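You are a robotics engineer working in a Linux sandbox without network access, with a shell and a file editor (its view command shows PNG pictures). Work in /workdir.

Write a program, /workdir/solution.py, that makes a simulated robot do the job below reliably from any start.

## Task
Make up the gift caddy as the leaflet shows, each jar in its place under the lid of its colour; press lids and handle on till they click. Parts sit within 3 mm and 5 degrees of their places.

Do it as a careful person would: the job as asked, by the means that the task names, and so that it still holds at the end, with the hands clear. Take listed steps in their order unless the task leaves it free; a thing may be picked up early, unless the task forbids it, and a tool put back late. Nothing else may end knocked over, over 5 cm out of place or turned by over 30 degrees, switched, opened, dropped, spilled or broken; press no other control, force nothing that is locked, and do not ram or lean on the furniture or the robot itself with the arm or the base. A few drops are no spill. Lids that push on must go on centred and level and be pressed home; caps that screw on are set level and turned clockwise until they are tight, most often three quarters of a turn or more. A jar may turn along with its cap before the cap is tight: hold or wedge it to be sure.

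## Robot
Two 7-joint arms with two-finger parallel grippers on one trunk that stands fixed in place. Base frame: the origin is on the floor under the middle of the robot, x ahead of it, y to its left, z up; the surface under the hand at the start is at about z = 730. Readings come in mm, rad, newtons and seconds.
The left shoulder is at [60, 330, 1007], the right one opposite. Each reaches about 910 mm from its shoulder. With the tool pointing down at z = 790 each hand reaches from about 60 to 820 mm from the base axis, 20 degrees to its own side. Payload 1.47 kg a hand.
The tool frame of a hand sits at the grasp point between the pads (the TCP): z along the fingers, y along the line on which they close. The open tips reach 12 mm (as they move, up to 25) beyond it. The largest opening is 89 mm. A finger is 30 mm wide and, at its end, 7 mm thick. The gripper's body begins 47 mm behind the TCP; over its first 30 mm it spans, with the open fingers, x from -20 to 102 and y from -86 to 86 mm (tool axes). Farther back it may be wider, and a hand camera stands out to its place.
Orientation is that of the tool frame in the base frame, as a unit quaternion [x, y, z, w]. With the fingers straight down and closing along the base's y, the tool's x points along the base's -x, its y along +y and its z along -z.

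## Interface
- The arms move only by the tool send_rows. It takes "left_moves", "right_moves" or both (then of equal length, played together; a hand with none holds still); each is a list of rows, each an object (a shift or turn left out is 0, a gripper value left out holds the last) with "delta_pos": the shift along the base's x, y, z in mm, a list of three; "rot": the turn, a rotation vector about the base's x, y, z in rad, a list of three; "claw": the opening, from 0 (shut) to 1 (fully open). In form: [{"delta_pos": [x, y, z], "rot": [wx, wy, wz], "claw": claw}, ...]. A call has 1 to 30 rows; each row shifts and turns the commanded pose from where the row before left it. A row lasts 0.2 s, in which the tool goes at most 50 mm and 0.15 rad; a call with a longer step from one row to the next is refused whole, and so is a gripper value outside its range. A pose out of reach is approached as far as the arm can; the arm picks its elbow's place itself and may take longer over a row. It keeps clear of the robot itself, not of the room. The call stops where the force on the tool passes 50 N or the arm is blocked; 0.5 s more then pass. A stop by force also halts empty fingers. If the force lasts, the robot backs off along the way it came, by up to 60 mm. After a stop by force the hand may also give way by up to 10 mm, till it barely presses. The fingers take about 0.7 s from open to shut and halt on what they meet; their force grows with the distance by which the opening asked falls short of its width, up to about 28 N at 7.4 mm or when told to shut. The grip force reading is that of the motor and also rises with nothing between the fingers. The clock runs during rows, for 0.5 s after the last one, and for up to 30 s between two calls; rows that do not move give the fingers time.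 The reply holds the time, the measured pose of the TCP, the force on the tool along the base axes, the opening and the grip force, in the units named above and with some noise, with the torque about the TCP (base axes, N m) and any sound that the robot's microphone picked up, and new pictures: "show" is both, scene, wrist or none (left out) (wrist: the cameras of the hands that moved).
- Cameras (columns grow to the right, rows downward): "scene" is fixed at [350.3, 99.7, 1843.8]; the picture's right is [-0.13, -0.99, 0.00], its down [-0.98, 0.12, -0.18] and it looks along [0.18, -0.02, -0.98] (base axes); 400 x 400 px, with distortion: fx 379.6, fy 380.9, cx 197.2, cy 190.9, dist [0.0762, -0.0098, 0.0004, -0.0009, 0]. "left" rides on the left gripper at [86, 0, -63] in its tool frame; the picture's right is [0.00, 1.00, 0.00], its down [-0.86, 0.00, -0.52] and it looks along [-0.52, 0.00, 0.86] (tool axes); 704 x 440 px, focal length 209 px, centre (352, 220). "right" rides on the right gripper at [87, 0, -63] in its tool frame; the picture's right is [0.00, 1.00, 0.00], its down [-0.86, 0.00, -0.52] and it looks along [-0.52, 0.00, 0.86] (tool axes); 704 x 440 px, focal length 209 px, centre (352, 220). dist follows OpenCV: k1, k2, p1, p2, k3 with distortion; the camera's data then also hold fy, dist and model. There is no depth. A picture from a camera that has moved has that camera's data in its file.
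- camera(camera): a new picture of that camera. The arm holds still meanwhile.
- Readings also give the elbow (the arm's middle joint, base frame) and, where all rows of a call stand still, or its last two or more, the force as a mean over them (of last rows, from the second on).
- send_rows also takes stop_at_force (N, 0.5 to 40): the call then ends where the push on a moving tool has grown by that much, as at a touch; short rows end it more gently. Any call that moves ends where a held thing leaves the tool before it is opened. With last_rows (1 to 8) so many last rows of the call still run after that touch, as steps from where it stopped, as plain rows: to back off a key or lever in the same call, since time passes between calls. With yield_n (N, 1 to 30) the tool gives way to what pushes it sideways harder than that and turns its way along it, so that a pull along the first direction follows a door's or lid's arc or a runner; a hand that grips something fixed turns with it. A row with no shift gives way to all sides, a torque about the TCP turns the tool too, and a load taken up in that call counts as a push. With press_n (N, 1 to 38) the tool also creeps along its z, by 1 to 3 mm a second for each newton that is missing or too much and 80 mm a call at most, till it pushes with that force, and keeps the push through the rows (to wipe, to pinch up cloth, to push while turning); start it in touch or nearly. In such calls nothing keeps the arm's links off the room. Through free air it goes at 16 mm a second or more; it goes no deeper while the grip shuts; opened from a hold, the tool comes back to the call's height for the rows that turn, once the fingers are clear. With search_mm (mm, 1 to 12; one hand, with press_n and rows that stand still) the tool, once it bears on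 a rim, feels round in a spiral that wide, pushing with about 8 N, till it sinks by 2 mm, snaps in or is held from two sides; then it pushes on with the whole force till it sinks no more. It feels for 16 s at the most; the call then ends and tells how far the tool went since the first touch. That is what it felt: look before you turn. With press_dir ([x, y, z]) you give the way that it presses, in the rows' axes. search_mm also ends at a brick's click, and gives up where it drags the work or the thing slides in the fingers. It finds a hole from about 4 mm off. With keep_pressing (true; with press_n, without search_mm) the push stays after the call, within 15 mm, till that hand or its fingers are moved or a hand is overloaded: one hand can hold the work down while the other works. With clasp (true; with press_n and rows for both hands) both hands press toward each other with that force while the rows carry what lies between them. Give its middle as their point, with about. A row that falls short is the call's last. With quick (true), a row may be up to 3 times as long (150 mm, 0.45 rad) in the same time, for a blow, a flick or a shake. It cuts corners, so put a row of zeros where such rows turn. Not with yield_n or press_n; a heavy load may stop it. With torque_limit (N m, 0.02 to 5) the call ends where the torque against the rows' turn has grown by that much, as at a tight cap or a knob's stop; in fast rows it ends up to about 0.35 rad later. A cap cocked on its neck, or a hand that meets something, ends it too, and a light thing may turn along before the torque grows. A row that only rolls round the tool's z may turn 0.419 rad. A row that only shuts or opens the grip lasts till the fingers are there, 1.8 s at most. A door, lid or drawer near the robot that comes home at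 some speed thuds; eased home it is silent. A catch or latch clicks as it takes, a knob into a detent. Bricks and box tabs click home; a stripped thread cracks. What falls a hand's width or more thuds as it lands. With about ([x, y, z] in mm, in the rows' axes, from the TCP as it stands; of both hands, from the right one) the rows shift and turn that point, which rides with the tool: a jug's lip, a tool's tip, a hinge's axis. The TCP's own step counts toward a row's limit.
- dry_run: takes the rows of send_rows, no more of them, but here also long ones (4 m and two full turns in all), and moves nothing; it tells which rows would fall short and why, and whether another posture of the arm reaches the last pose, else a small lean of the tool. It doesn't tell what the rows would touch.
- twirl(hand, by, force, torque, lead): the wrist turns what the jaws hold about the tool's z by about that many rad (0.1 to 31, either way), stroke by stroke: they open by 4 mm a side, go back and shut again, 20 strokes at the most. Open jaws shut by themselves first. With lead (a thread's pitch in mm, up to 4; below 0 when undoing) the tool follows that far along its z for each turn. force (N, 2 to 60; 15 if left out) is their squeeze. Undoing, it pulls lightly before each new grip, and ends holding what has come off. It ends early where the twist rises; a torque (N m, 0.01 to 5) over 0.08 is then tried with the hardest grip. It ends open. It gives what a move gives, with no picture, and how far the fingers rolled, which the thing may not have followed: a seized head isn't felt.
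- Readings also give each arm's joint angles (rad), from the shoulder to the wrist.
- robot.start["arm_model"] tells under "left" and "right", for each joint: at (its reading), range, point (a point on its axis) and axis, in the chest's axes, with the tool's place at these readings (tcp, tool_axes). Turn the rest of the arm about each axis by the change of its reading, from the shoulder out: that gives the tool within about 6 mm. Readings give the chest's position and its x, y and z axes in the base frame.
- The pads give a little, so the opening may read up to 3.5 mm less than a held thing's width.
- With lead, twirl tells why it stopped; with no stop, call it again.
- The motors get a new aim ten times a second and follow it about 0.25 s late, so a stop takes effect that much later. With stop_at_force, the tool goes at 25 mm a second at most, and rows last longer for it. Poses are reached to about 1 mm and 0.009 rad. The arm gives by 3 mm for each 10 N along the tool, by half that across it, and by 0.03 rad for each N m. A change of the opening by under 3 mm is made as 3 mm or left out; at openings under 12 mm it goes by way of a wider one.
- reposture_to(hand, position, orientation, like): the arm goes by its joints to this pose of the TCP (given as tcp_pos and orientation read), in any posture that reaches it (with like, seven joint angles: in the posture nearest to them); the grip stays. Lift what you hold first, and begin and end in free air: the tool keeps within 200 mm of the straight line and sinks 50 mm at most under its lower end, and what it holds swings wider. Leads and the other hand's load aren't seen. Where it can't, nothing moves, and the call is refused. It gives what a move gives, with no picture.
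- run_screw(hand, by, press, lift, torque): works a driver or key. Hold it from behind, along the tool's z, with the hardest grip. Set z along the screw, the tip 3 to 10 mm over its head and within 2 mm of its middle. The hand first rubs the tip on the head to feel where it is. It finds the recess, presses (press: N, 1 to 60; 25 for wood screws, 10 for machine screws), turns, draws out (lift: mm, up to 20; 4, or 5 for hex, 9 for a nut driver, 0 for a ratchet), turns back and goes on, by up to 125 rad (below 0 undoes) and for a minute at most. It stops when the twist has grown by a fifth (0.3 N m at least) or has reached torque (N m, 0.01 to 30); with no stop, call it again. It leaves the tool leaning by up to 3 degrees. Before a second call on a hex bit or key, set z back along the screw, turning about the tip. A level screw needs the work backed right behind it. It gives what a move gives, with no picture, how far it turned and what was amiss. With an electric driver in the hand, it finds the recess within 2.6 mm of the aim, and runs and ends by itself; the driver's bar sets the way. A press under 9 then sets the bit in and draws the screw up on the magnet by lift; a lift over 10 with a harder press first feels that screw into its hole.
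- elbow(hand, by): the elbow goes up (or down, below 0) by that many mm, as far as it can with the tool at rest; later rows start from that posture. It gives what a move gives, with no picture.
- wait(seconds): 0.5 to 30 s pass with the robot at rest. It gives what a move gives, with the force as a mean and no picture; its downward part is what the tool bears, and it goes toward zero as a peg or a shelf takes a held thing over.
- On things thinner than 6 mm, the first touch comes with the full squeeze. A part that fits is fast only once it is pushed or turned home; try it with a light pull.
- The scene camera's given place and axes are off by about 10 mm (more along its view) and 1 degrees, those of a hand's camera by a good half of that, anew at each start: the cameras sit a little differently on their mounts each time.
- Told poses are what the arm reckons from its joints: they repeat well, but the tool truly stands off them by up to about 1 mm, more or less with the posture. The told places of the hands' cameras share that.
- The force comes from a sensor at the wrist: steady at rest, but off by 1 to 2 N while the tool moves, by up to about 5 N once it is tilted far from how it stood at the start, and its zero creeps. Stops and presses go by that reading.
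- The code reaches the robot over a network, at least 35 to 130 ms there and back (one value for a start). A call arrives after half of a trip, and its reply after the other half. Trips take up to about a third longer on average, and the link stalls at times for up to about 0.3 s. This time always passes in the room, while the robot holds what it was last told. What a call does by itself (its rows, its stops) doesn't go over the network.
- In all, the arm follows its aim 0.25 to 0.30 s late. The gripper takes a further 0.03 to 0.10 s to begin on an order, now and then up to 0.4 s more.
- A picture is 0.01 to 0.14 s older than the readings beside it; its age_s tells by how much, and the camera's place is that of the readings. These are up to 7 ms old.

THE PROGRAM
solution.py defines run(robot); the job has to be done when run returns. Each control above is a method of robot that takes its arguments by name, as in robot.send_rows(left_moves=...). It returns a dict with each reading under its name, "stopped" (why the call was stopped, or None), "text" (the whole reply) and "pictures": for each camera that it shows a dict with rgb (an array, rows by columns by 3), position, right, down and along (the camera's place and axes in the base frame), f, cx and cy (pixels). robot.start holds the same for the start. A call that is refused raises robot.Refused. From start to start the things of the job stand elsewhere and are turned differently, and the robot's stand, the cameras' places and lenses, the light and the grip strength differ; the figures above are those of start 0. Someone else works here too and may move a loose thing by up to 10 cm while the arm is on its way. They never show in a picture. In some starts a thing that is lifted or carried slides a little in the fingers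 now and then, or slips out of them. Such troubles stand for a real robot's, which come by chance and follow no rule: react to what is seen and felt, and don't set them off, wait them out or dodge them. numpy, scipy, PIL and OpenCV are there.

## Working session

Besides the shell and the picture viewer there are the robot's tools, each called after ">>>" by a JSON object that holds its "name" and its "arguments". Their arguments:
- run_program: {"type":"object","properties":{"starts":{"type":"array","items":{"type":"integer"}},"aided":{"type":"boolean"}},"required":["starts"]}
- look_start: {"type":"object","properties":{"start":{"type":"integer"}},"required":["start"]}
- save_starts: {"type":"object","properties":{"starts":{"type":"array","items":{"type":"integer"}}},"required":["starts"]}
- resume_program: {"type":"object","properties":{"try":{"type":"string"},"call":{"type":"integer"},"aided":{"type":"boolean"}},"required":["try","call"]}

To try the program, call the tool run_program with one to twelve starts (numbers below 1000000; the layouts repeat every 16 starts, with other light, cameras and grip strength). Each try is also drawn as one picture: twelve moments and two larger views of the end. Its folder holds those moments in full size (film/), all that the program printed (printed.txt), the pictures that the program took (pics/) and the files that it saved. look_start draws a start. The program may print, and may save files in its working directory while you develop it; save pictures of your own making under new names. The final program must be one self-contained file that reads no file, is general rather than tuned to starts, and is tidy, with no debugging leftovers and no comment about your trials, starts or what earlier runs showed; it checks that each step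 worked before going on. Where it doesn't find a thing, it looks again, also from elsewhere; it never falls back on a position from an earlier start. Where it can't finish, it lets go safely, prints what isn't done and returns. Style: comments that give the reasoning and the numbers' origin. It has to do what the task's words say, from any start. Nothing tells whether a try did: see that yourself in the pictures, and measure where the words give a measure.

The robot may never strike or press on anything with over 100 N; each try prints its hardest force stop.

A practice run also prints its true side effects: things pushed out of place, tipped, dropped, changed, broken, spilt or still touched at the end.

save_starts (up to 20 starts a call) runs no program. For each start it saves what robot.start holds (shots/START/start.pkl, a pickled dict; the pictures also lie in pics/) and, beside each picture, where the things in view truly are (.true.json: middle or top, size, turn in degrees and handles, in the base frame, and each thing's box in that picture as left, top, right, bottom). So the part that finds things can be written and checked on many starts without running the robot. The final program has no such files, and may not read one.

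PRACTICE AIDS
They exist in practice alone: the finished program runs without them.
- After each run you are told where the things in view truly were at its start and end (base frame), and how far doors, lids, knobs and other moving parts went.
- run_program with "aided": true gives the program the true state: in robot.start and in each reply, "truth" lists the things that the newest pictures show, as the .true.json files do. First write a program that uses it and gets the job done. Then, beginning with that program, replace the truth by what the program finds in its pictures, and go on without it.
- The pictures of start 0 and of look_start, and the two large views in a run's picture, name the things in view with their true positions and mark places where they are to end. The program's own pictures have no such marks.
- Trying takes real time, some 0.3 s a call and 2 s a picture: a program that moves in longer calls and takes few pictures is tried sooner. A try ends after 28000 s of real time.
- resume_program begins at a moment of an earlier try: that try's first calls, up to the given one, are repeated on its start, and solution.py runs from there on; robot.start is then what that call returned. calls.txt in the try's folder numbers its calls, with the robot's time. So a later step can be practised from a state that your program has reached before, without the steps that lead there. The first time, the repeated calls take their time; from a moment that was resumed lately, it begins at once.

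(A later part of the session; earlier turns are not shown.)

```bash
cd /workdir && awk '$1>=42 && $1<=130' runs/030_start30/dbg.txt | grep -v -E "candidate|scores|merits|cost" | cut -c1-220 | head -90; echo; awk '$1>=226' runs/030_start30/dbg.txt | grep -v -E "candidate|scores|merits|cost" | cut -c1-220 | head -40
```

```text
 42   102    DROPPED long divider 4 28.9
 42   102 TROUBLE the long divider slipped out of the fingers
 42   102 find again long divider
 49   119 found long divider 0 [ 633.   97.  730.]  ERR [-1.8 -1.3  0. ]
 49   119 aside red jar
 52   144   fit red jar: 0.65 [ 1.   0.1  0. ] [ 0.  0.  0.]  ERR [ 0.2 -0.1  0. ]
 54   148   gripped 54.0 [ 0.6 -0.   0.9] [ 0.2 -0.2  2.2]
 56   153   lowered [ 0. -0. -0.] [-0.9 -0.2  2.3] False
 59   156   fit red jar: 0.56 [ 0.1  0.1  0. ] [ 0.  0.  0.]  ERR [ 0.1 -1.   0. ]
 59   156   drag left [ 632.3   86.8  794.5] [  4.6  49.8   0. ] 0 -95
 64   166    touch [ 0.3 -0.1 -1.1] [ 0.1 -0.2  0.6]
 65   170    wiped [ 5.  46.7 -1.1] [-0.3 -2.3  5. ]
 66   171 find again long divider
 75   190 found long divider 0 [ 639.  143.  730.]  ERR [-1.3 -1.6  0. ]
 79   209   fit long divider: 0.80 [-0.2  0.3  0. ] [ 0.   0.  -0.2]  ERR [-1.5 -1.3  0. ]
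 81   212   gripped 4.2 [-0.3 -0.  -0.5] [ 0.  -0.1 -0.2]
 86   222   in hand 2 0.66 0.66  [ 0.1  0.5  0.7]  ERR [-0.8 -1.2  0.3]
 86   222   held  ERR [-0.7 -0.9  1. ]
 86   222   fit caddy: 0.18 [-4.   3.8  0. ] [ 0.   0.   0.8]  ERR [-23.9  26.1   0. ]
 86   222 find again caddy
 95   246 found caddy 0 [ 756.   97.  730.]  ERR [ 0.4 -0.6  0. ]
 95   246 TROUBLE the caddy has been moved
 96   259 TROUBLE the long divider can't be brought to its place
 97   261 TROUBLE the long divider can't be brought to its place
 98   262 TROUBLE the long divider can't be brought to its place
101   281   lowered [-0.6  0.1  0.8] [-0.1 -0.1  1.5] True
104   284   fit long divider: 0.69 [ 0.3 -0.1  0. ] [ 0.   0.   0.1]  ERR [-1.2 -0.9  0. ]
110   296   fit long divider: 0.81 [ 0.3  0.5  0. ] [ 0.   0.   0.3]  ERR [-0.9 -0.5  0. ]
112   300   gripped 4.2 [-0.3 -0.  -0.5] [ 0.1  0.3  0.1]
118   313   in hand 2 0.74 0.75  [-0.1 -0.2 -1.1]  ERR [ 0.1 -1.4  0.7]
118   313   held  ERR [-0.  -1.7 -0.4]
118   313   fit caddy: 0.52 [-0.5 -0.1  0. ] [ 0.   0.   0.1]  ERR [-0.1 -0.7  0. ]
120   318   entered True [ 2.6 -0.1 38.2] [ 0.1 -0.3  0. ]
121   320   flush [-1.3 -0.  40.1] [ 0.8  1.5  0.3] False
122   322   level [-1.7 -0.8 32. ] [ 0.1 -0.1  0.1] False
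123   325   lowered [ 0.1 -0.5 -1. ] [-0.2 -1.1  1.3] False
127   330   fit caddy: 0.63 [-1.  -2.6  0. ] [ 0.   0.  -0.1]  ERR [-1.1 -1.3  0. ]
127   330   fit long divider: 0.91 [-0.1  0.6 -1.4] [ 0.2  0.2  0. ]  ERR [-0.3 -2.  -1.4]
127   330 RESULT ok long divider

226   583   fit caddy: 0.67 [-2.3  0.2  0. ] [ 0.   0.   0.4]  ERR [-1.1 -1.2  0. ]
226   583   fit first short divider: 0.80 [-1.6  1.4  0.9] [ 1.8 -0.4 -0. ]  ERR [-2.9  0.5  0.8]
226   583 RESULT ok first short divider
233   595   fit handle: 0.73 [ 0.2  0.2  0. ] [ 0.   0.  -0.1]
235   599   gripped 16.0 [-0.4  0.  -0.2] [ 0.5  0.5  1.4]
238   602    REFUSED reposture_to it found no way there; nothing moved
244   616   in hand 2 0.56 0.53  [-0.5 -1.5  0.3]
244   616   held
244   616   fit handle: 0.64 [-0.3  0.6  0.5] [ 0.2  0.2 -0.2]
244   616   fit caddy: 0.67 [-0.4 -0.5  0. ] [ 0.   0.  -0.2]  ERR [-1.5 -1.7  0. ]
247   622   lowered [ 0.7 -0.3  2.6] [-0.1 -0.5  0.9] True
248   623    press [-0.2 -1.1  3.6] [-0.3  0.2 -0.1] False
249   624    press [ 0.  -0.5  7.5] [-0.4  0.  -0.2] False
250   625    press [-1.5 -1.4  9.7] [ 0.   0.1 -0.2] False
251   625    press [-0.6 -0.8 13.5] [-0.1 -0.1 -0.3] False
252   626    press [-1.9 -1.5 16.2] [ 0.  -0.3 -0.5] False
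253   627    [heard] snap
253   627    press [-2.8 -1.9 19.1] [-0.2 -0.5 -1.3] True
256   631 RESULT ok handle
259   637 cpu 148
```

```bash
cd /workdir && cat src/90_job.py
```

```text
# ---------------------------------------------------------------- the job

class Job(Table):

    # ------------------------------------------------------------ getting about

    def way_to(self, arm, goal, then=(), like=None, styles=None):
        """An empty hand rather swings, which also sets its posture. A full one rather goes straight,
        and if it can, high enough for a load that slides."""
        obstacles = self.obstacles(arm)
        ways = (route(arm, arm.joints, arm.pose, goal, arm.skin(slide), obstacles, swings, then, like)
                for slide in ((SLIDE, 0) if arm.load else (0,)) for swings in styles or (not arm.load, bool(arm.load)))
        return next(filter(None, ways), None)

    def travel(self, arm, way):
        if not way:
            raise Trouble(f"the {arm.side} hand has no clear way")
        if not way.swings:
            arm.move(*way.up, *way.down)
        elif arm.move(*way.up) and arm.swing(way.down[0], way.joints):
            arm.move(*way.down[1:])
        elif not arm.stopped:
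            # The robot has refused the swing.
            arm.move(way.up[0])
            return self.travel(arm, self.way_to(arm, way.down[-1], way.then, styles=[False]))
        if arm.load:
            self.check_hold(arm)
        if arm.stopped or steps_between(arm.pose, way.down[-1], 12) > 1:
            raise Trouble(f"the {arm.side} hand didn't get there: {arm.stopped or 'out of reach'}")

    def retire(self, arm):
        """Takes an arm to its resting place. Where there is no way, the other arm goes first, and
        then this one goes by some place high over the table."""
        if np.linalg.norm((arm.pose - arm.rest)[:3, 3]) < 10:
            return
        way = self.way_to(arm, arm.rest)
        for mover, via in [(arm.partner, arm.partner.rest)] + [(arm, T) for T in overviews(arm)]:
            detour = not way and self.way_to(mover, via)
            if detour:
                self.travel(mover, detour)
                way = self.way_to(arm, arm.rest)
        self.travel(arm, way)

    def visit(self, arm, poses):
        """Takes the empty hand to the first of the poses that it can get to, and looks."""
        obstacles = self.obstacles(arm)
        for T in poses:
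            if arm.reaches(T) and clearance(carry(T, hand_skin(89)), obstacles) > 25:
                way = self.way_to(arm, T)
                if way:
                    self.travel(arm, way)
                    arm.grip(WIDE_OPEN)
                    return [self.look(arm)]
        return []

    def watch(self, arm, thing):
        """Has the free hand look at what the other one holds, from beside its fingers."""
        T, blind = thing.pose, arm.partner.hand() + self.solids(thing)
        points = carry(T, thing.kind.shape.edges[::6, :3])
        target = points.mean(axis=0) - 25 * UP

        def merit(tool):
            eye = carry(tool, CAMERA_AT)
            seen = ~np.any([solid.hides(eye, points) for solid in blind], axis=0)
            return seen.mean() * (0.3 + abs(unit(target - eye) @ thing.parent.pose[:3, 1])) / np.linalg.norm(target - eye) * (eye[2] - TABLE) ** 0.5

        bearings = arm.bearing(target) + np.arange(-60, 61, 15)
        poses = [outlook(target, *how) for how in itertools.product(bearings, (35, 45, 55), (230, 290))]
        return self.visit(arm, sorted(poses, key=merit, reverse=True))

    def lookouts(self, place):
        """The hands that are free to look at a place, the nearer one first."""
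        return sorted((arm for arm in self.arms if not arm.load), key=lambda arm: np.linalg.norm(place - arm.linkage.shoulder))

    def tour(self, arm, stops):
        """The views from some stops, each a list of poses to choose from."""
        if not arm.partner.load:
            self.retire(arm.partner)
        return [view for poses in stops for view in self.visit(arm, poses)]

    def search_at(self, thing, T, looks=2):
        """The sightings of a thing from three sides of where it is thought to be. One that lies off
        to the side counts half, and is followed up."""
        place = carry(T, thing.kind.shape.middle)
        arm = self.lookouts(place)[0]
        views = self.tour(arm, [outlooks(arm, place, aside) for aside in (0, -50, 50)])
        if not views:
            return []
        plan = Plan(views, place[:2] - 250, place[:2] + 250)
        # What falls may have pushed its neighbours away.
        for part in self.jars + self.lids:
            if (part is not thing and not part.parent and np.linalg.norm(part.pose[:3, 3] - place) < 220
                    and self.fitted(part, views, dict(x=4, y=4))[1] < FAINT):
                for merit, moved in self.locate(part, plan, thing):
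                    if merit > SURE:
                        part.lay(moved)
        found = self.locate(thing, plan)
        for merit, T in found:
            if looks > 1 and np.linalg.norm((carry(T, thing.kind.shape.middle) - place)[:2]) > 40:
                return [(merit / 2, T)] + self.search_at(thing, T, looks - 1)
        return found

    def find_again(self, thing):
        """Searches for a thing at its last place; while it shows at best faintly, also from all over
        the table. Only what can roll gets farther than two hands' widths."""
        dbg("find again", thing.name)
        found = self.search_at(thing, thing.pose)
        where = WHOLE_TOP if thing.upright_kind.is_round else (thing.pose[:2, 3] - 250, thing.pose[:2, 3] + 250)
        for arm in self.lookouts(thing.pose[:3, 3]):
            if not any(merit > SURE for merit, _ in found):
                views = self.tour(arm, [[T] for T in overviews(arm)])
                for merit, T in self.locate(thing, Plan(views, *where)) if views else ():
                    found += [(merit / 2, T)] + self.search_at(thing, T)
        merit, T = max(found, key=lambda seen: seen[0], default=(0, None))
        if merit < SURE / 2:
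            raise Trouble(f"can't find the {thing.name}")
        thing.lay(T)
        dbg("found", thing.name, round(tilt_of(thing.pose)), thing.pose[:3, 3].round(), truth=(thing, thing.pose))

    # ------------------------------------------------------------ taking and leaving

    def check_hold(self, arm):
        thing = arm.load
        if arm.opening < 0.5 * thing.kind.width:
            # The arm stops about half a second after a thing has left it.
            place = thing.pose[:2, 3] + np.clip((thing.origin - thing.pose)[:2, 3], -70, 70)
            thing.lay(pose((*place, thing.origin[2, 3]), thing.origin[:3, :3]))
            arm.load, thing.lost = None, True
            raise Trouble(f"the {thing.name} slipped out of the fingers")

    def choose(self, thing, start, goals, arms=None, kind=None):
        """How a thing is most easily taken at the start and put at one of the goals; None if it
        can't be. In a tight spot a round thing is also tried from the sides between the usual ones."""
        kind, arms = kind or thing.kind, arms or [arm for arm in self.arms if not arm.load]
        tries = (self.best_choice(thing, kind, arms, start, goals, aside) for aside in ((0, 5, -5) if kind.is_round else (0,)))
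        return next(filter(None, tries), None)

    def best_choice(self, thing, kind, arms, start, goals, aside):
        options = []
        poses = [T @ standing(0, 0, 0, aside) @ turn for T in kind.as_gripped(start) for turn in kind.turns]
        for arm in arms:
            # The other arm will go out of the way, unless it still holds the thing.
            before, after = (self.obstacles(arm, thing, other_rests=rests) for rests in (not arm.partner.load, True))
            for grasp in kind.grasps:
                takes = [(cost, T) for cost, T in easiest(arm, poses, grasp, kind.gaps[0], before, 3)
                         if can_close(T @ grasp, kind, before)]
                puts = takes and easiest(arm, [goal @ turn for goal in goals for turn in kind.turns], grasp, kind.gaps[1], after, 3)
                # A grasp is the safer the deeper, the nearer the middle and the more square-on it is.
                risk = np.linalg.norm(grasp[:3, 3]) / 8 + 40 * (1 - np.abs(grasp[:3, 1]).max())
                options += [(a + b + risk + np.linalg.norm(turn_between(A, B)) / 2, arm, before, after, grasp, A, B)
                            for a, A in takes for b, B in puts]
        for cost, arm, before, after, grasp, A, B in sorted(options, key=lambda option: option[0])[:12]:
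            above, over = backed(A @ grasp, RISE), raised(B @ grasp, RISE)
            loaded = np.vstack([hand_skin(kind.width), carry(inverse(grasp), kind.shape.skin)])
            # Either the arm begins in a usual posture, or in that which leads to one at the goal.
            backward = (way[-1] for q in itertools.islice(arm.linkage.postures(over), 1)
                        for way in [straight(arm, q, over, above)] if way)
            for joints in itertools.chain(itertools.islice(arm.linkage.postures(above), 2), backward):
                if (route(arm, joints, above, over, loaded, after, False, [B @ grasp]) and
                        route(arm, arm.rest_joints, arm.rest, above, hand_skin(kind.gaps[0]), before, True, [A @ grasp], joints)):
                    dbg(f"{thing.name}: {arm.side} cost {cost:.1f} tilt {180 - tilt_of(A @ grasp):.0f} x {grasp[0, 3]:.0f}",
                        f"yaw {yaw_of(A @ grasp):.0f} -> {yaw_of(B @ grasp):.0f}", joints)
                    return Choice(arm, kind, grasp, inverse(start) @ A, joints, B)
        return None

    def free_spots(self, thing, rests, count):
        """A thing's poses on some bare places with room for the fingers, the handiest first."""
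        spots = np.array(list(itertools.product(range(400, 701, 30), range(-270, 391, 30), [TABLE + 8])))
        solids, skin = self.solids(thing) + self.ground[:1], thing.kind.shape.skin
        room = np.min([solid.distance(spots) for solid in solids], axis=0)
        # Half way to the caddy both arms are likely to reach it.
        aim = (thing.pose + 2 * self.caddy.pose)[:3, 3] / 3 * (0.75, 1, 1)
        poses = ([standing(x, y, TABLE) @ rest for rest in rests]
                 for x, y, _ in sorted(spots[room > 62], key=lambda spot: np.linalg.norm(spot - aim)))
        fitting = ([T for T in group if thing.upright_kind.is_round or clearance(carry(T, skin), solids) > 20] for group in poses)
        return sum(itertools.islice(filter(None, fitting), 0, 3 * count, 3), [])

    def move_aside(self, thing, suits):
        """Sets a loose thing down on a bare spot that suits; tells whether there was a way."""
        stays_put = thing.kind.is_round or thing.kind.lies is not None
        grips = [thing.kind, thing.kind.spare] * (stays_put and not thing.parent)
        for grip, goal in itertools.product(filter(None, grips), self.free_spots(thing, thing.kind.rests, 10)):
            choice = self.choose(thing, thing.pose, [goal], kind=grip)
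            if choice and suits(choice.goal):
                dbg("aside", thing.name)
                self.take(thing, choice)
                self.set_down(choice.arm, [choice.goal])
                return True
        return False

    def strokes(self, thing, gain):
        """The directions (degrees) in which a drag would give a thing that much more room, or bring it
        in from afar; the best first, each with the points on the thing where it may begin."""
        points, others = carry(thing.pose, thing.kind.shape.skin[:, :3]), self.solids(thing) + self.ground[:1]

        def merit(shift):
            gaps = np.min([solid.distance(points + shift) for solid in others], axis=0)
            return gaps.clip(max=30).mean() + 3 * min(0, gaps.min()) - 0.3 * max(0, (points + shift)[:, 0].mean() - 700)

        along = thing.pose[:3, 2 if thing in self.jars else 0]
        yaws = np.degrees(np.arctan2(along[1], along[0])) + np.arange(0, 360, 20)
        merits = {yaw: np.mean([merit(far * spin(UP, yaw) @ X) for far in np.linspace(DRAG / 5, DRAG, 5)]) - merit(0)
                  for yaw in yaws if all(abs(wrapped(yaw - other)) > 30 for other in thing.futile)}
        middle = carry(thing.pose, thing.kind.paint[:, :3].mean(axis=0))
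        for yaw, aside in itertools.product(sorted(merits, key=merits.get, reverse=True)[:5], (0, 12, -12)):
            # A jar rolls half as far as the tips go, so they begin a little behind its top.
            above = middle + spin(UP, yaw) @ (-10, aside, 50)
            depth = 100 * min(solid.entry(above, [above - 100 * UP])[0] for solid in thing.solids())
            if depth < 100 and merits[yaw] > gain:
                yield yaw, above - depth * UP

    def drag(self, thing, gain):
        """Presses the shut fingertips on a thing that lies, and draws it some way over the table.
        Tells whether there was a way with such a gain."""
        if thing.parent or thing.kind is JARS or not thing.colour:
            return False
        for (yaw, spot), lean, arm in itertools.product(self.strokes(thing, gain), (0, 15, 30, 45, 58, 68), self.arms):
            shift, obstacles = DRAG * spin(UP, yaw) @ X, self.obstacles(arm, thing, other_rests=True)
            starts = [fingertips_on(spot, tool_axes(yaw + turn, lean)) for turn in range(0, 360, 30)]
            for _, T in easiest(arm, starts, pose(), 0, obstacles, 7):
                if all(easiest(arm, [shifted(T, share * shift)], pose(), 0, obstacles, 1) for share in (0.5, 1)):
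                    dbg("  drag", arm.side, T[:3, 3], shift, lean, round(yaw_of(T)))
                    was, thing.lost = thing.pose, True
                    self.retire(arm.partner)
                    arm.grip(0)
                    self.travel(arm, self.way_to(arm, backed(T, RISE), [T, shifted(T, shift)]))
                    if not arm.move(raised(T, 10), raised(T, -22), step=5, guard=3):
                        dbg("   touch", (arm.pose - T)[:3, 3], arm.force - arm.idle_force)
                        arm.wipe(shift)
                        dbg("   wiped", (arm.pose - T)[:3, 3], arm.force - arm.idle_force)
                    arm.move(backed(arm.pose, RISE), step=15)
                    thing.put(shifted(was, shift))
                    self.find_again(thing)
                    thing.futile = thing.futile + [yaw] if steps_between(was, thing.pose, 12) == 1 else []
                    return True
        return False

    def make_room(self, thing):
        """Does what it can to give the fingers room at a thing, and tells whether it could. A short
        divider may go in before its twin; the nearest jar or lid can go to a bare spot."""
        skin = carry(thing.pose, thing.kind.shape.skin)
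        gaps = {part: clearance(skin, part.solids(), 90) for part in self.parts if part is not thing and not part.parent}
        near = sorted((part for part in gaps if gaps[part] < 90), key=gaps.get)
        for part in near:
            if part.kind is thing.upright_kind is SHORT and gaps[part] < 40 and self.to_place(part, part.pose):
< truncated lines 248-407 >
...hing.pose
                        for x, pitch in itertools.product((-12, 0, 12), repeat=2)]
        slid = max((self.fitted(thing, views, dict(x=7, z=7, pitch=7), pads, T) for T in guesses), key=lambda pair: pair[1])
        has_slid = slid[1] > max(kept[1] + (0.12 if is_round else 0.04), 0.6 * SURE)
        dbg("  in hand", len(views), round(kept[1], 2), round(slid[1], 2), "SLID" * has_slid, (slid[0] - thing.pose)[:3, 3], truth=(thing, thing.pose))
        return (slid if has_slid else kept)[0], has_slid

    def sight(self, arm):
        """Looks where the caddy is now and how the load sits in the fingers. Gives the views.

        The hand's own camera sees a flat part edge-on and tells depth to only 3 mm. So the other
        hand comes to look from the side, but for a jar or lid that has had no mishap and shows no slide."""
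        thing, views = arm.load, [self.look(arm)]
        doubted = arm.mishaps or not thing.kind.is_round
        if doubted or self.in_hand(arm, views)[1]:
            views += self.watch(arm.partner, thing)
            T, has_slid = self.in_hand(arm, views)
            thing.put(T if has_slid or doubted else thing.pose, arm)
            dbg("  held", truth=(thing, thing.pose))
        if thing is self.handle:
            self.refit(thing, views, dict(x=1, y=1, z=1, roll=0.5, pitch=0.5, yaw=0.5))
        known, spans = self.caddy.pose, dict(x=8, y=8, yaw=3)
        if not self.refit(self.caddy, views, spans):
            # Either it has been moved, or the light is poor.
            self.find_again(self.caddy)
            if steps_between(known, self.caddy.pose, 10) > 1:
                raise Trouble("the caddy has been moved")
            self.caddy.put(self.fitted(self.caddy, views, spans)[0])
        return views

    def confirm(self, part, hands, spans):
        """Checks that a part sits in the caddy as it was meant to; in doubt also from another side.
        The pictures tell its height to about 3 mm."""
        meant, views = part.local, [self.look(hand) for hand in hands]
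        for aside in (None, -30 * hands[0].sign):
            part.local = meant
            if aside:
                views += self.visit(hands[0], outlooks(hands[0], part.pose[:3, 3], aside))
            self.refit(self.caddy, views, dict(x=5, y=5, yaw=2))
            seen = self.refit(part, views, spans)
            if seen and carry(part.local - meant, part.kind.shape.skin)[:, 2].max() < 5:
                return
        part.lost = not seen
        raise Trouble(f"the {part.name} doesn't sit right")

    def lower(self, arm, goal, guard=4):
        """Moves the load to a pose, gently, and tells how far above it the load has stopped."""
        thing = arm.load
        arm.move(raised(goal, -1.5) @ inverse(thing.local), step=3, guard=guard)
        self.check_hold(arm)
        dbg("  lowered", (thing.pose - goal)[:3, 3], arm.force - arm.idle_force, bool(arm.stopped))
        return (thing.pose - goal)[2, 3]

    def line_up(self, arm, goal, *heights):
        thing = arm.load
        arm.move(*[raised(goal, height) @ inverse(thing.local) for height in heights], step=5, guard=4)
        self.check_hold(arm)

    # ------------------------------------------------------------ the steps

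    def seat_of(self, thing):
        """The pose in which the hand lets a thing go at its place."""
        T = raised(self.caddy.pose @ thing.seat, CARD_FALL * (thing is self.card))
        return pose(T[:3, 3]) if thing.upright_kind.is_round else T

    def is_seated(self, part):
        """Whether a flat part stands in its slot, or a jar anywhere in its cell."""
        kind, seat = part.upright_kind, self.caddy.pose @ part.seat
        corners = list(itertools.product((-kind.half, kind.half), [0], (0, 40)))
        miss = min(np.linalg.norm(carry(part.pose - seat @ turn, corners), axis=1).max() for turn in kind.turns)
        return miss < (12 if kind is JARS else 5) and kind not in (LIDS, HANDLES)

    def turn_caddy(self, home):
        """Takes the caddy and sets it down near its home, facing the robot as nearly as one
        hand can manage. The handle goes in most easily with the caddy at -8 degrees."""
        caddy = self.caddy
        left = abs(wrapped(yaw_of(caddy.pose) + 8))
        yaws = [-8] + [yaw for yaw in (0, -16, 8, -24, 16, 24, -156, 156, -164, 164) if abs(wrapped(yaw + 8)) < left - 5]
        for yaw, shift in itertools.product(yaws, itertools.product((-15, -30, 0), (0, 15, -15, 30))):
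            goal = standing(*(home + shift), TABLE, yaw)
            clear = clearance(carry(goal, CADDY.skin), self.solids(caddy) + self.ground[:1]) > 10
            choice = clear and self.choose(caddy, caddy.pose, [goal])
            if choice:
                dbg("caddy goal", shift, yaw)
                self.take(caddy, choice)
                return self.set_down(choice.arm, [goal])
        raise Trouble("no hand can turn the caddy")

    def face_caddy(self):
        """Sets the empty caddy anew if its pocket faces away, where no hand could slot the card in,
        or if the handle, which takes the longest reach, could not be brought to it with a little to
        spare. So far out an arm barely spans half a turn, so it may go by stages."""
        home = self.caddy.pose[:2, 3]
        for _ in range(3):
            nudged = self.caddy.pose @ standing(4, 0, 0, 2)
            if abs(yaw_of(nudged)) < 30 and self.choose(self.handle, self.handle.pose, [nudged @ self.handle.seat]):
                return
            self.persist(self.turn_caddy, home)

    def put_jar(self, arm, jar):
        turn, _ = self.bring(arm, FLOOR + JAR_HEIGHT)
        seat = self.seat_of(jar) @ turn
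        self.line_up(arm, seat, (jar.pose - seat)[2, 3] - 3, 8)
        if arm.stopped or self.lower(arm, seat) > 8:
            raise Trouble(f"the {jar.name} doesn't go into its cell")
        self.let_go(arm, self.caddy)
        jar.put(pose((*jar.pose[:2, 3], TABLE + FLOOR)), self.caddy)
        self.confirm(jar, [arm], dict(x=8, y=8))

    def put_lid(self, arm, lid):
        jar = self.jars[self.lids.index(lid)]
        turn, views = self.bring(arm, LIDS_TOP, back=60)
        self.refit(jar, views, dict(x=8, y=8))
        home = pose(jar.pose[:3, 3] + LID_HOME * UP) @ turn
        self.line_up(arm, home, (lid.pose - home)[2, 3] - 2, 16)
        # A lid that has slid over the neck stops 2 mm short of home, one on the neck's rim 10 mm.
        if arm.stopped or self.lower(arm, home) > 6.5:
            raise Trouble(f"the {lid.name} caught on the jar's rim")
        clicked, grip = arm.press(22, 7), arm.pose
        self.let_go(arm, self.caddy)
        lid.put(pose((*lid.pose[:2, 3], home[2, 3])), self.caddy)
        if not clicked:
            self.push_home(arm, lid, LID_HEIGHT)
        self.centre(arm, lid, grip)
        jar.put(raised(lid.pose, -LID_HOME), self.caddy)

    def centre(self, arm, lid, grip):
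        """A jar has 7 mm of play in its cell, so it is shifted by its closed lid till it stands in
        the middle. Lid and caddy are measured in one picture, and the hand returns to the very
        pose that it gripped in; that way the camera's own errors drop out."""
        for tries_left in range(3, -1, -1):
            arm.move(raised(grip, RISE))
            left_at, views = lid.pose, [self.look(arm)]
            seen = self.refit(self.caddy, views, dict(x=5, y=5, yaw=2)) and self.refit(lid, views, dict(x=9, y=9))
            miss, sprung = ((T - lid.pose)[:3, 3] * (1, 1, 0) for T in (self.seat_of(lid), left_at))
            dbg("  miss", miss, seen, truth=(lid, self.seat_of(lid)))
            if not seen or np.linalg.norm(miss) < 1.3 or not tries_left:
                break
            if np.linalg.norm(sprung) > 3:
                grip = shifted(grip, -sprung)
            if arm.move(raised(grip, RISE - 10), grip, step=5, guard=4):
                arm.grip(0)
                grip = shifted(arm.pose, miss)
                arm.move(raised(arm.pose, 4), raised(grip, 4), grip, step=3, guard=12)
                lid.put(shifted(lid.pose, miss), self.caddy)
                grip = arm.pose
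                arm.grip(LIDS.gaps[1])
        if np.linalg.norm(miss) > 3:
            print(f"The {lid.name} stands {np.linalg.norm(miss):.0f} mm off its place.")

    def put_flat(self, arm, part):
        """Slots in a divider or the card. Each is only 2 or 3 mm shorter than its slot, so one
        corner goes in first, a little inside; that end is then laid against the slot's end, drawn
        back by the play, and the other end let down. The card also slides down the caddy's wall."""
        is_card = part is self.card
        mouth, play = (POCKET_TOP - POCKET_FLOOR - CARD_FALL, 1.5) if is_card else (RIM - FLOOR, 1.0)
        turn, _ = self.bring(arm, LIDS_TOP if is_card else RIM)
        seat, end = self.seat_of(part) @ turn, -np.sign(part.local[0, 0])
        slope = np.degrees(5.5 / part.kind.half)    # 11 mm between the two corners

        def at(along, height, tipped=1, across=2 * is_card):
            tip = swung(Y, end * slope * tipped, end * part.kind.half * X)
            return seat @ pose((end * along, across, height)) @ tip @ inverse(part.local)

        clear = (part.pose - seat)[2, 3] - 3
        entered = arm.move(at(-2.5, clear, 1, -5 * is_card), at(-2.5, mouth + 6, 1, -5 * is_card), step=5, guard=4)
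        entered = entered and arm.move(at(-2.5, mouth + 5), at(-2.5, mouth - 7), step=2, guard=6)
        dbg("  entered", entered, (inverse(seat) @ part.pose)[:3, 3], arm.force - arm.idle_force)
        if entered:
            arm.move(at(play + 1.5, mouth - 7), step=2, guard=6)
            dbg("  flush", (inverse(seat) @ part.pose)[:3, 3], arm.force - arm.idle_force, bool(arm.stopped))
            seat = shifted(seat, seat[:3, 0] * end * 1.5)
            arm.move(at(0, mouth - 7), at(0, mouth - 7, 0), step=2, guard=6)
            dbg("  level", (inverse(seat) @ part.pose)[:3, 3], arm.force - arm.idle_force, bool(arm.stopped))
        if not entered or self.lower(arm, seat, guard=8) > 5:
            raise Trouble(f"the {part.name} doesn't go into its slot")
        self.let_go(arm, self.caddy)
        part.local = part.seat @ turn
        self.confirm(part, [arm, arm.partner], dict(x=3, y=1, z=6, roll=3, pitch=3))
        part.local = part.seat @ turn

    def put_handle(self, arm, handle):
        turn, _ = self.bring(arm, SOCKET_TOP)
        seat = self.seat_of(handle) @ turn
        self.line_up(arm, seat, (handle.pose - seat)[2, 3] - 3)
        # The sockets leave each leg 1 mm of play; if one lands on the rim, the hand feels around.
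        for x, y, yaw in ((0, 0, 0), (1.4, 0, 0), (-1.4, 0, 0), (0, 1.4, 0), (0, -1.4, 0), (0, 0, 0.6), (0, 0, -0.6)):
            self.line_up(arm, seat @ standing(x, y, 0, yaw), SOCKET_TOP - HANDLE_HOME + 6)
            if self.lower(arm, seat @ standing(x, y, 0, yaw)) < 8:
                break
        else:
            raise Trouble("the handle doesn't go into its sockets")
        clicked = arm.press(22, 5)
        self.let_go(arm, self.caddy)
        handle.put(seat, self.caddy)
        if not clicked:
            self.push_home(arm, handle, BAR + 8)

    def push_home(self, arm, thing, top):
        """Presses on the middle of a thing's top with the shut fingertips, for a catch that takes
        more than the pads' friction passes on."""
        for lean in (0, 6, 12):
            touch = fingertips_on(carry(thing.pose, top * UP), arm.pose[:3, :3] @ spin(Y, lean))
            if arm.reaches(raised(touch, 15)):
                break
        arm.grip(0)
        arm.move(raised(touch, 15), raised(touch, -4), step=3, guard=4)
        dbg("  tips on", (arm.pose - touch)[:3, 3], arm.force - arm.idle_force)
        clicked = arm.press(38, 8)
        arm.move(raised(touch, RISE - 20))
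        arm.grip(thing.kind.gaps[1])
        if not clicked:
            raise Trouble(f"the {thing.name} didn't click")

    def install(self, part):
        put = (self.put_jar if part in self.jars else self.put_lid if part in self.lids
               else self.put_handle if part is self.handle else self.put_flat)
        if not part.parent and self.is_seated(part):
            # It was out of sight for a while, or has fallen into its place.
            part.put(pose((*part.pose[:2, 3], TABLE + part.seat[2, 3]), part.pose[:3, :3]), self.caddy)
        else:
            self.fetch(part)
            put(part.parent, part)
        part.done = True

    def regroup(self, keep):
        """Gets ready for another try. A jar or lid is set down, to be gripped anew, unless it is the
        one to keep and has failed only once in this grip; a divider, which won't stay standing, after
        three failures. Then all that has gone astray is looked for."""
        for arm in self.arms:
            thing = arm.load
            if thing:
                self.check_hold(arm)
            if (thing in self.jars + self.lids and (thing not in keep or thing.kind.righted or arm.mishaps > 1)
                    or thing in self.dividers and arm.mishaps > 2):
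                self.set_down(arm, self.free_spots(thing, arm.mishaps < 2 and thing.kind.righted or thing.kind.rests, 4))
        for thing in [self.caddy] + self.parts:
            if thing.lost:
                self.find_again(thing)

    def persist(self, step, *how):
        """Tries a step up to ten times."""
        for tries_left in range(9, -1, -1):
            try:
                self.regroup(how)
                return step(*how)
            except Trouble as trouble:
                dbg("TROUBLE", trouble)
                if not tries_left or isinstance(trouble, Impasse):
                    raise
                for arm in self.arms:
                    if arm.load:
                        arm.mishaps += 1
                        arm.move(raised(arm.pose, 25), step=10, guard=10)

    def stand_down(self):
        """Puts what a hand still holds back where it came from, or else on a bare spot, and takes both hands away."""
        for arm in self.arms:
            thing = arm.load
            for spots in ([thing.origin], self.free_spots(thing, thing.kind.rests, 10)) if thing else ():
                with contextlib.suppress(Trouble, self.robot.Refused):
                    if arm.load:
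                        self.lower(arm, self.hover(arm, spots, 25))
                        self.let_go(arm, None)
            with contextlib.suppress(Trouble, self.robot.Refused):
                self.retire(arm)

    def run(self):
        try:
            self.survey()
            self.face_caddy()
            for part in self.parts:
                if not part.done:
                    self.persist(self.install, part)
        except (Trouble, self.robot.Refused) as trouble:
            print(f"Stopped: {trouble}. Not in place: {', '.join(part.name for part in self.parts if not part.done)}.")
        self.stand_down()


def run(robot):
    Job(robot).run()
```

```bash
cd /workdir && ls runs/030_start30 | head -20; ls runs/030_start30/pics | head -80 | tr '\n' ' '; sed -n 40,70p runs/030_start30/calls.txt | cut -c1-200; cat dev_log.py
```

```text
calls.txt
dbg.txt
end_truth.pkl
film
film.png
fits.pkl
log.pkl
pics
printed.txt
solution.py
state_00.pkl
state_01.pkl
state_16.pkl
000_left.json 000_left.png 000_right.json 000_right.png 000_scene.json 000_scene.png 007_left.json 007_left.png 009_left.json 009_left.png 012_left.json 012_left.png 015_left.json 015_left.png 017_left.json 017_left.png 020_left.json 020_left.png 023_left.json 023_left.png 027_right.json 027_right.png 029_right.json 029_right.png 032_right.json 032_right.png 034_right.json 034_right.png 037_right.json 037_right.png 039_right.json 039_right.png 042_right.json 042_right.png 050_left.json 050_left.png 060_left.json 060_left.png 063_left.json 063_left.png 066_left.json 066_left.png 070_left.json 070_left.png 078_left.json 078_left.png 091_left.json 091_left.png 093_left.json 093_left.png 098_left.json 098_left.png 103_left.json 103_left.png 109_left.json 109_left.png 111_right.json 111_right.png 115_right.json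 115_right.png 117_right.json 117_right.png 122_right.json 122_right.png 133_left.json 133_left.png 140_right.json 140_right.png 145_right.json 145_right.png 149_left.json 149_left.png 158_right.json 158_right.png 159_left.json 159_left.png 166_left.json 166_left.png 175_left.json 175_left.png 40 98.6 s send_rows
41 100.9 s send_rows
42 101.9 s send_rows
43 104.4 s reposture_to
44 105.8 s send_rows
45 106.9 s send_rows
46 110.1 s reposture_to
47 111.1 s send_rows
48 117.5 s reposture_to
49 118.6 s send_rows
50 140.0 s send_rows
51 143.2 s reposture_to
52 144.2 s send_rows
53 146.7 s send_rows
54 148.5 s send_rows
55 150.3 s send_rows
56 153.1 s send_rows
57 154.1 s send_rows
58 155.4 s send_rows
59 156.4 s send_rows
60 158.4 s send_rows
61 159.5 s send_rows
62 161.8 s reposture_to
63 162.9 s send_rows
64 166.0 s send_rows
65 169.8 s send_rows
66 171.1 s send_rows
67 173.4 s reposture_to
68 174.9 s send_rows
69 175.9 s send_rows
70 179.2 s reposture_to


# ---- DEV ONLY: log every call
import pickle as _pk, time as _tm
_S = dict(t=0, truth=[], n=0, f=None)
def dbg(*a, truth=None, loud=False):
    s = ' '.join(str(x) for x in a)
    if truth and _S['truth']:
        thing, T = truth; key = thing.name.split()[-1].replace('jar', 'cracker')
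        c = [t for t in _S['truth'] if key in t['name'] and (thing.colour in (None, 'pale') or key == 'handle' or thing.colour in t['name'])]
        h = dict(caddy=23, divider=20, cracker=35, lid=7, card=34, handle=72)[key]
        mid = carry(T, (-4 * (key == 'caddy'), 0, h))
        if c:
            t = min(c, key=lambda t: np.linalg.norm(mid - t['centre'])); s += f"  ERR {mid - t['centre']}"
    if _S['f'] is None: _S['f'] = open('dbg.txt', 'w')
    print(f"{_S['n']:3d} {_S['t']:5.0f} {s}", file=_S['f'], flush=True)
    if s.startswith('cpu'): print(f"{_S['n']} t{_S['t']:.0f} {s[:150]}")
class _Logged:
    def __init__(s, robot):
        s._r = robot; s.Refused = robot.Refused; s.start = robot.start; s._f = open('log.pkl', 'wb'); s._put('start', {}, robot.start)
    def _put(s, name, kw, r):
        if isinstance(r, dict) and r.get('pictures'):
            r = dict(r, pictures={k: dict(v, rgb=cv2.imencode('.png', v['rgb'])[1]) for k, v in r['pictures'].items()})
        _pk.dump((name, kw, r), s._f); s._f.flush()
    def __getattr__(s, name):
        f = getattr(s._r, name)
        def call(**kw):
            _S['n'] += 1
            try: r = f(**kw)
            except s.Refused as e:
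                s._put(name, kw, 'REFUSED ' + str(e)); dbg('   REFUSED', name, str(e)[:200], loud=True); raise
            s._put(name, kw, r); _S['t'] = r.get('t', _S['t'])
            if r.get('pictures') and r.get('truth'): _S['truth'] = r['truth']
            if r.get('stopped') and 'changed by' not in r['stopped']: dbg('   [stop]', r['stopped'][:150], loud=True)
            if r.get('heard'): dbg('   [heard]', r['heard'], loud=r['heard'] != 'snap')
            return r
        return call
RESUME = None; NOSAVE = False
def _state(job):
    own = {id(x): i for i, x in enumerate(job.arms + [job.caddy] + job.parts)}
    return dict(n=_S['n'], mounts=[a.mount for a in job.arms], idle=[a.idle_force for a in job.arms], white=[a.white for a in job.arms],
                things=[(own.get(id(t.parent)), t.local) for t in [job.caddy] + job.parts],
                fixtures=[(s.T, s.half, s.is_round) for s in job.fixtures + job.ground[1:]], room=(job.ground[0].corner, job.ground[0].room.clip(0, 60).round().astype(np.uint8)),
                start={k: v for k, v in job.arms[0].robot.start.items() if k in ('arm_model', 'chest position', 'chest axes')})
def _restore(job, st):
    own = job.arms + [job.caddy] + job.parts
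    for a, m, f in zip(job.arms, st['mounts'], st['idle']): a.mount, a.idle_force = m, f
    for a, w in zip(job.arms, st.get('white', ())): a.white = w
    for t, (p, l) in zip(own[2:], st['things']): t.parent, t.local = None if p is None else own[p], l
    S = [Solid(*x) for x in st['fixtures']]; c = Clutter.__new__(Clutter); c.corner, c.room = st['room'][0], np.where(st['room'][1] == 60, 80, st['room'][1]).astype(np.float32)
    job.fixtures, job.ground = S[:-2], [c, S[-1]]; job.add_wall(S[-2])
_look = Table.look
def _tagged(job, arm):
    v = _look(job, arm); v.n, v.side = _S['n'], arm.side; return v
Table.look = _tagged
def _record(job, thing, views, spans, frame, T):
    plain = lambda S: [(s.T, s.half, s.is_round) for s in S]
    with open(_S.get('fits', 'fits.pkl'), 'ab') as f:
        _pk.dump(dict(name=thing.name, T=T, frame=frame, spans=spans, held=thing.parent in job.arms, placed=thing.parent is job.caddy, others=plain(job.solids(thing)),
                      views=[(v.n, v.side, v.camera, plain(v.blind)) for v in views if hasattr(v, 'n')], truth=_S['truth']), f)
_fitted = Table.fitted
def _recorded(job, thing, views, spans, frame=None, guess=None, kind=None):
    if guess is None: _record(job, thing, views, spans, frame, thing.pose)
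    return _fitted(job, thing, views, spans, frame, guess, kind)
Table.fitted = _recorded
_persist = Job.persist
def _saving(job, step, *how):
    if step == job.install:
        part = how[0]
        if RESUME and part.parent is job.caddy: return
        if 'fits' not in _S and not NOSAVE: _pk.dump(_state(job), open(f'state_{job.parts.index(part):02d}.pkl', 'wb'))
    return _persist(job, step, *how)
Job.persist = _saving
_run = run
def run(robot):
    np.set_printoptions(precision=1, suppress=True, linewidth=170, sign=' ')
    t = _tm.process_time()
    robot = _Logged(robot)
    if RESUME:
        import base64, zlib
        st = _pk.loads(zlib.decompress(base64.b64decode(RESUME))); _S['n'] = st['n']
        robot.start = dict(robot.start, **st['start'])
        robot.start['pictures'] = {h: dict(position=[0, 0, 0], right=X, down=Y, along=UP) for h in ('left', 'right')}
        Job.survey = lambda job: _restore(job, st)
    job = Job(robot); job.run()
    if _S['truth']:
        r = robot.camera(camera='scene'); _pk.dump(r.get('truth'), open('end_truth.pkl', 'wb'))
    dbg('cpu', round(_tm.process_time() - t), loud=True)
```

```bash
cd /workdir && sed -n 246,410p src/90_job.py
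```

```text
        for part in near:
            if part.kind is thing.upright_kind is SHORT and gaps[part] < 40 and self.to_place(part, part.pose):
                self.install(part)
                return True
        return self.drag(thing, 3) or any(
            self.move_aside(part, lambda T: clearance(skin, part.kind.shape.at(T), 100) == 100) for part in near) or self.drag(thing, -1)

    def take_by(self, thing, method, failure):
        """Takes a thing by the choice that the method gives for its pose. Where there is none, the
        thing is first set down where there is one, or else its neighbours are taken away."""
        for _ in range(16):
            choice = method(thing.pose)
            if choice:
                self.take(thing, choice)
                return choice
            if thing.parent in self.arms or not (self.move_aside(thing, method) or self.make_room(thing)):
                break
        raise Impasse(failure)

    def set_upright(self, thing):
        """Takes up a thing that has fallen over. A jar or lid is set on a bare spot, turned as far as
        one grip can turn it. Anything else stays in the hand: pinched by its top if that still
        leans on something, or else as it lies, for the other hand to take it over."""
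        failure = f"no hand can set the {thing.name} upright"
        if thing.kind.righted:
            choice = self.take_by(thing, lambda start: self.choose(thing, start, self.free_spots(thing, thing.kind.righted, 3)), failure)
            return self.set_down(choice.arm, [choice.goal])
        givers = [arm for arm in self.arms if self.to_place(thing, MEETINGS[0], [arm.partner])]

        def choices(start):
            if tilt_of(start) < 66:
                yield self.to_place(thing, start)
            for arm in givers:
                # The longer end has to point to the other hand.
                grasps = [grasp for grasp in thing.kind.grasps if grasp[0, 3] * arm.sign > 0]
                yield self.choose(thing, start, MEETINGS, [arm], dataclasses.replace(thing.kind, grasps=grasps))

        self.take_by(thing, lambda start: next(filter(None, choices(start)), None), failure)

    def offer(self, thing):
        """Holds a thing upright in mid-air so that the other hand can take it, and has that one look."""
        giver, grasp = thing.parent, inverse(thing.local)
        self.retire(giver.partner)
        for _, goal in easiest(giver, MEETINGS, grasp, thing.kind.width, self.obstacles(giver), 12):
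            way = self.way_to(giver, goal @ grasp)
            if way:
                self.travel(giver, way)
                if self.to_place(thing, thing.pose):
                    break
        self.refit(thing, [self.look(giver)] + self.watch(giver.partner, thing), TUMBLING)

    def to_place(self, thing, start, arms=None):
        return self.choose(thing, start, [self.seat_of(thing)], arms, thing.upright_kind)

    def fetch(self, thing):
        """Takes a thing so that it can go to its place."""
        for _ in range(6):
            held, upright = thing.parent in self.arms, thing.kind is thing.upright_kind
            if held and upright:
                return
            if held:
                self.offer(thing)
            if held or upright:
                self.take_by(thing, functools.partial(self.to_place, thing), f"no hand can take the {thing.name} to its place")
            else:
                self.set_upright(thing)
        raise Trouble(f"the {thing.name} doesn't stay upright")

    def set_down(self, arm, spots):
        """Puts the load on the table, at the easiest of some spots."""
        thing = arm.load
        spot = self.hover(arm, spots, 30)
        if self.lower(arm, spot) > SLIDE:
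            self.fixtures.append(cylinder(30, 0, SLIDE).placed(standing(*thing.pose[:2, 3], TABLE)))
            raise Trouble(f"something is in the way of the {thing.name}")
        self.let_go(arm, None)
        thing.lay(pose((*thing.pose[:2, 3], spot[2, 3]), spot[:3, :3]))
        thing.lost = not self.refit(thing, [self.look(arm)], dict(x=8, y=8, yaw=3))
        if thing.lost:
            self.find_again(thing)

    def take(self, thing, choice):
        arm, kind, grasp, turn, giver = choice.arm, choice.kind, choice.grasp, choice.turn, choice.arm.partner
        if not giver.load:
            self.retire(giver)
        arm.grip(kind.gaps[0])
        T = thing.pose @ turn @ grasp
        approach = functools.partial(self.way_to, arm, backed(T, RISE), [T], choice.joints)
        way = approach(styles=[True])
        if not way:
            self.retire(arm)
        self.travel(arm, way or approach())
        spans = dict(x=8, y=8) if kind.is_round else dict(x=8, y=6, yaw=2)
        if not self.refit(thing, [self.look(arm)], spans) and not giver.load:
            thing.lost = True
            raise Trouble(f"the {thing.name} has been moved")
        T, above = thing.pose @ turn @ grasp, arm.pose
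        arrived = arm.move(backed(T, RISE - 5), backed(T, -kind.sink), step=5, guard=4) or (arm.pose - T)[2, 3] < 2
        if arrived:
            arm.grip(0)
        if not arrived or abs(arm.opening - kind.width) > min(3.5, kind.width / 2):
            dbg("  no grip", arm.opening, arm.stopped, (T - arm.pose)[:3, 3])
            arm.grip(kind.gaps[0])
            arm.move(above)
            raise Trouble(f"the fingers missed the {thing.name}")
        # The pads centre it between them and square it up; along them it stays where it stood.
        slip = (inverse(arm.pose) @ T)[:3, 3] * (1, 0, 1)
        thing.origin, given_gap = thing.origin if giver.load else thing.pose, thing.kind.gaps[1]
        thing.parent, thing.local, thing.kind = arm, pose(slip) @ inverse(grasp), kind
        arm.load, arm.clicked, arm.mishaps = thing, False, 0
        dbg("  gripped", arm.opening, slip, arm.force - arm.idle_force)
        if giver.load:
            # It draws back along its fingers till they are clear, and then level.
            giver.load, clear = None, giver.pose @ pose(-20 * UP)
            giver.grip(given_gap)
            giver.move(clear, shifted(clear, -70 * unit(clear[:3, 2] * (1, 1, 0))), step=15)
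            self.retire(giver)
        elif not kind.is_round and not arm.move(backed(arm.pose, 15), step=5, guard=20):
            dbg("  stuck", arm.force - arm.idle_force)
            self.check_hold(arm)
            self.let_go(arm, None)
            raise Trouble(f"the {thing.name} sticks in its stand")

    def let_go(self, arm, parent):
        thing = arm.load
        thing.put(thing.pose, parent)
        arm.load = None
        arm.grip(thing.kind.gaps[1])
        arm.move(backed(arm.pose, RISE), step=15)

    def hover(self, arm, goals, height, back=0):
        """Brings the load to that height above the easiest of some goals and, if wished, a little
        back so that it hides less. Gives that goal, turned as it suits the arm."""
        thing, obstacles = arm.load, self.obstacles(arm)
        grasp, kind = inverse(thing.local), thing.kind
        # Tips that have sunk to the table in taking it will meet the table first again.
        goals = [raised(goal, kind.sink) @ turn for goal in goals for turn in kind.turns]
        puts = easiest(arm, goals, grasp, kind.gaps[1], obstacles, 24, spare=0)
        for _, T in sorted(puts, key=lambda put: put[0] + np.linalg.norm(turn_between(thing.pose, put[1])) / 2):
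            above = drawn_in(arm, shifted(T, height * UP - back * T[:3, 0]) @ grasp)
            way = clearance(carry(above, arm.skin()), obstacles) > 0 and self.way_to(arm, above, [T @ grasp])
            if way:
                self.travel(arm, way)
                return raised(T, -kind.sink)
        raise Trouble(f"the {thing.name} can't be brought to its place")

    def bring(self, arm, clear_of, back=0):
        """Brings the load over its place, clear of things of that height, and looks. Gives the turn
        in which it is to go in, and the views."""
        seat = self.seat_of(arm.load)
        return inverse(seat) @ self.hover(arm, [seat], TABLE + clear_of + HOVER - seat[2, 3], back), self.sight(arm)

    def in_hand(self, arm, views):
        """The load's pose as the views show it, and whether it has slid between the pads. That
        counts only where it fits the pictures clearly better than the grasp as it was made."""
        thing, is_round = arm.load, arm.load.kind.is_round
        pads = arm.pose @ pose((0, 0, tip_length(thing.kind.width) - 8))
        kept = self.fitted(thing, views, dict(x=3, z=4, pitch=3), pads)
        guesses = [raised(thing.pose, -by) for by in np.linspace(0, SLIDE, 3)]
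        if arm.mishaps and not is_round:
            # What has caught on something may also have been pushed along or turned.
            guesses += [pads @ pose(x * X, spin(Y, pitch)) @ inverse(pads) @ thing.pose
                        for x, pitch in itertools.product((-12, 0, 12), repeat=2)]
        slid = max((self.fitted(thing, views, dict(x=7, z=7, pitch=7), pads, T) for T in guesses), key=lambda pair: pair[1])
        has_slid = slid[1] > max(kept[1] + (0.12 if is_round else 0.04), 0.6 * SURE)
```

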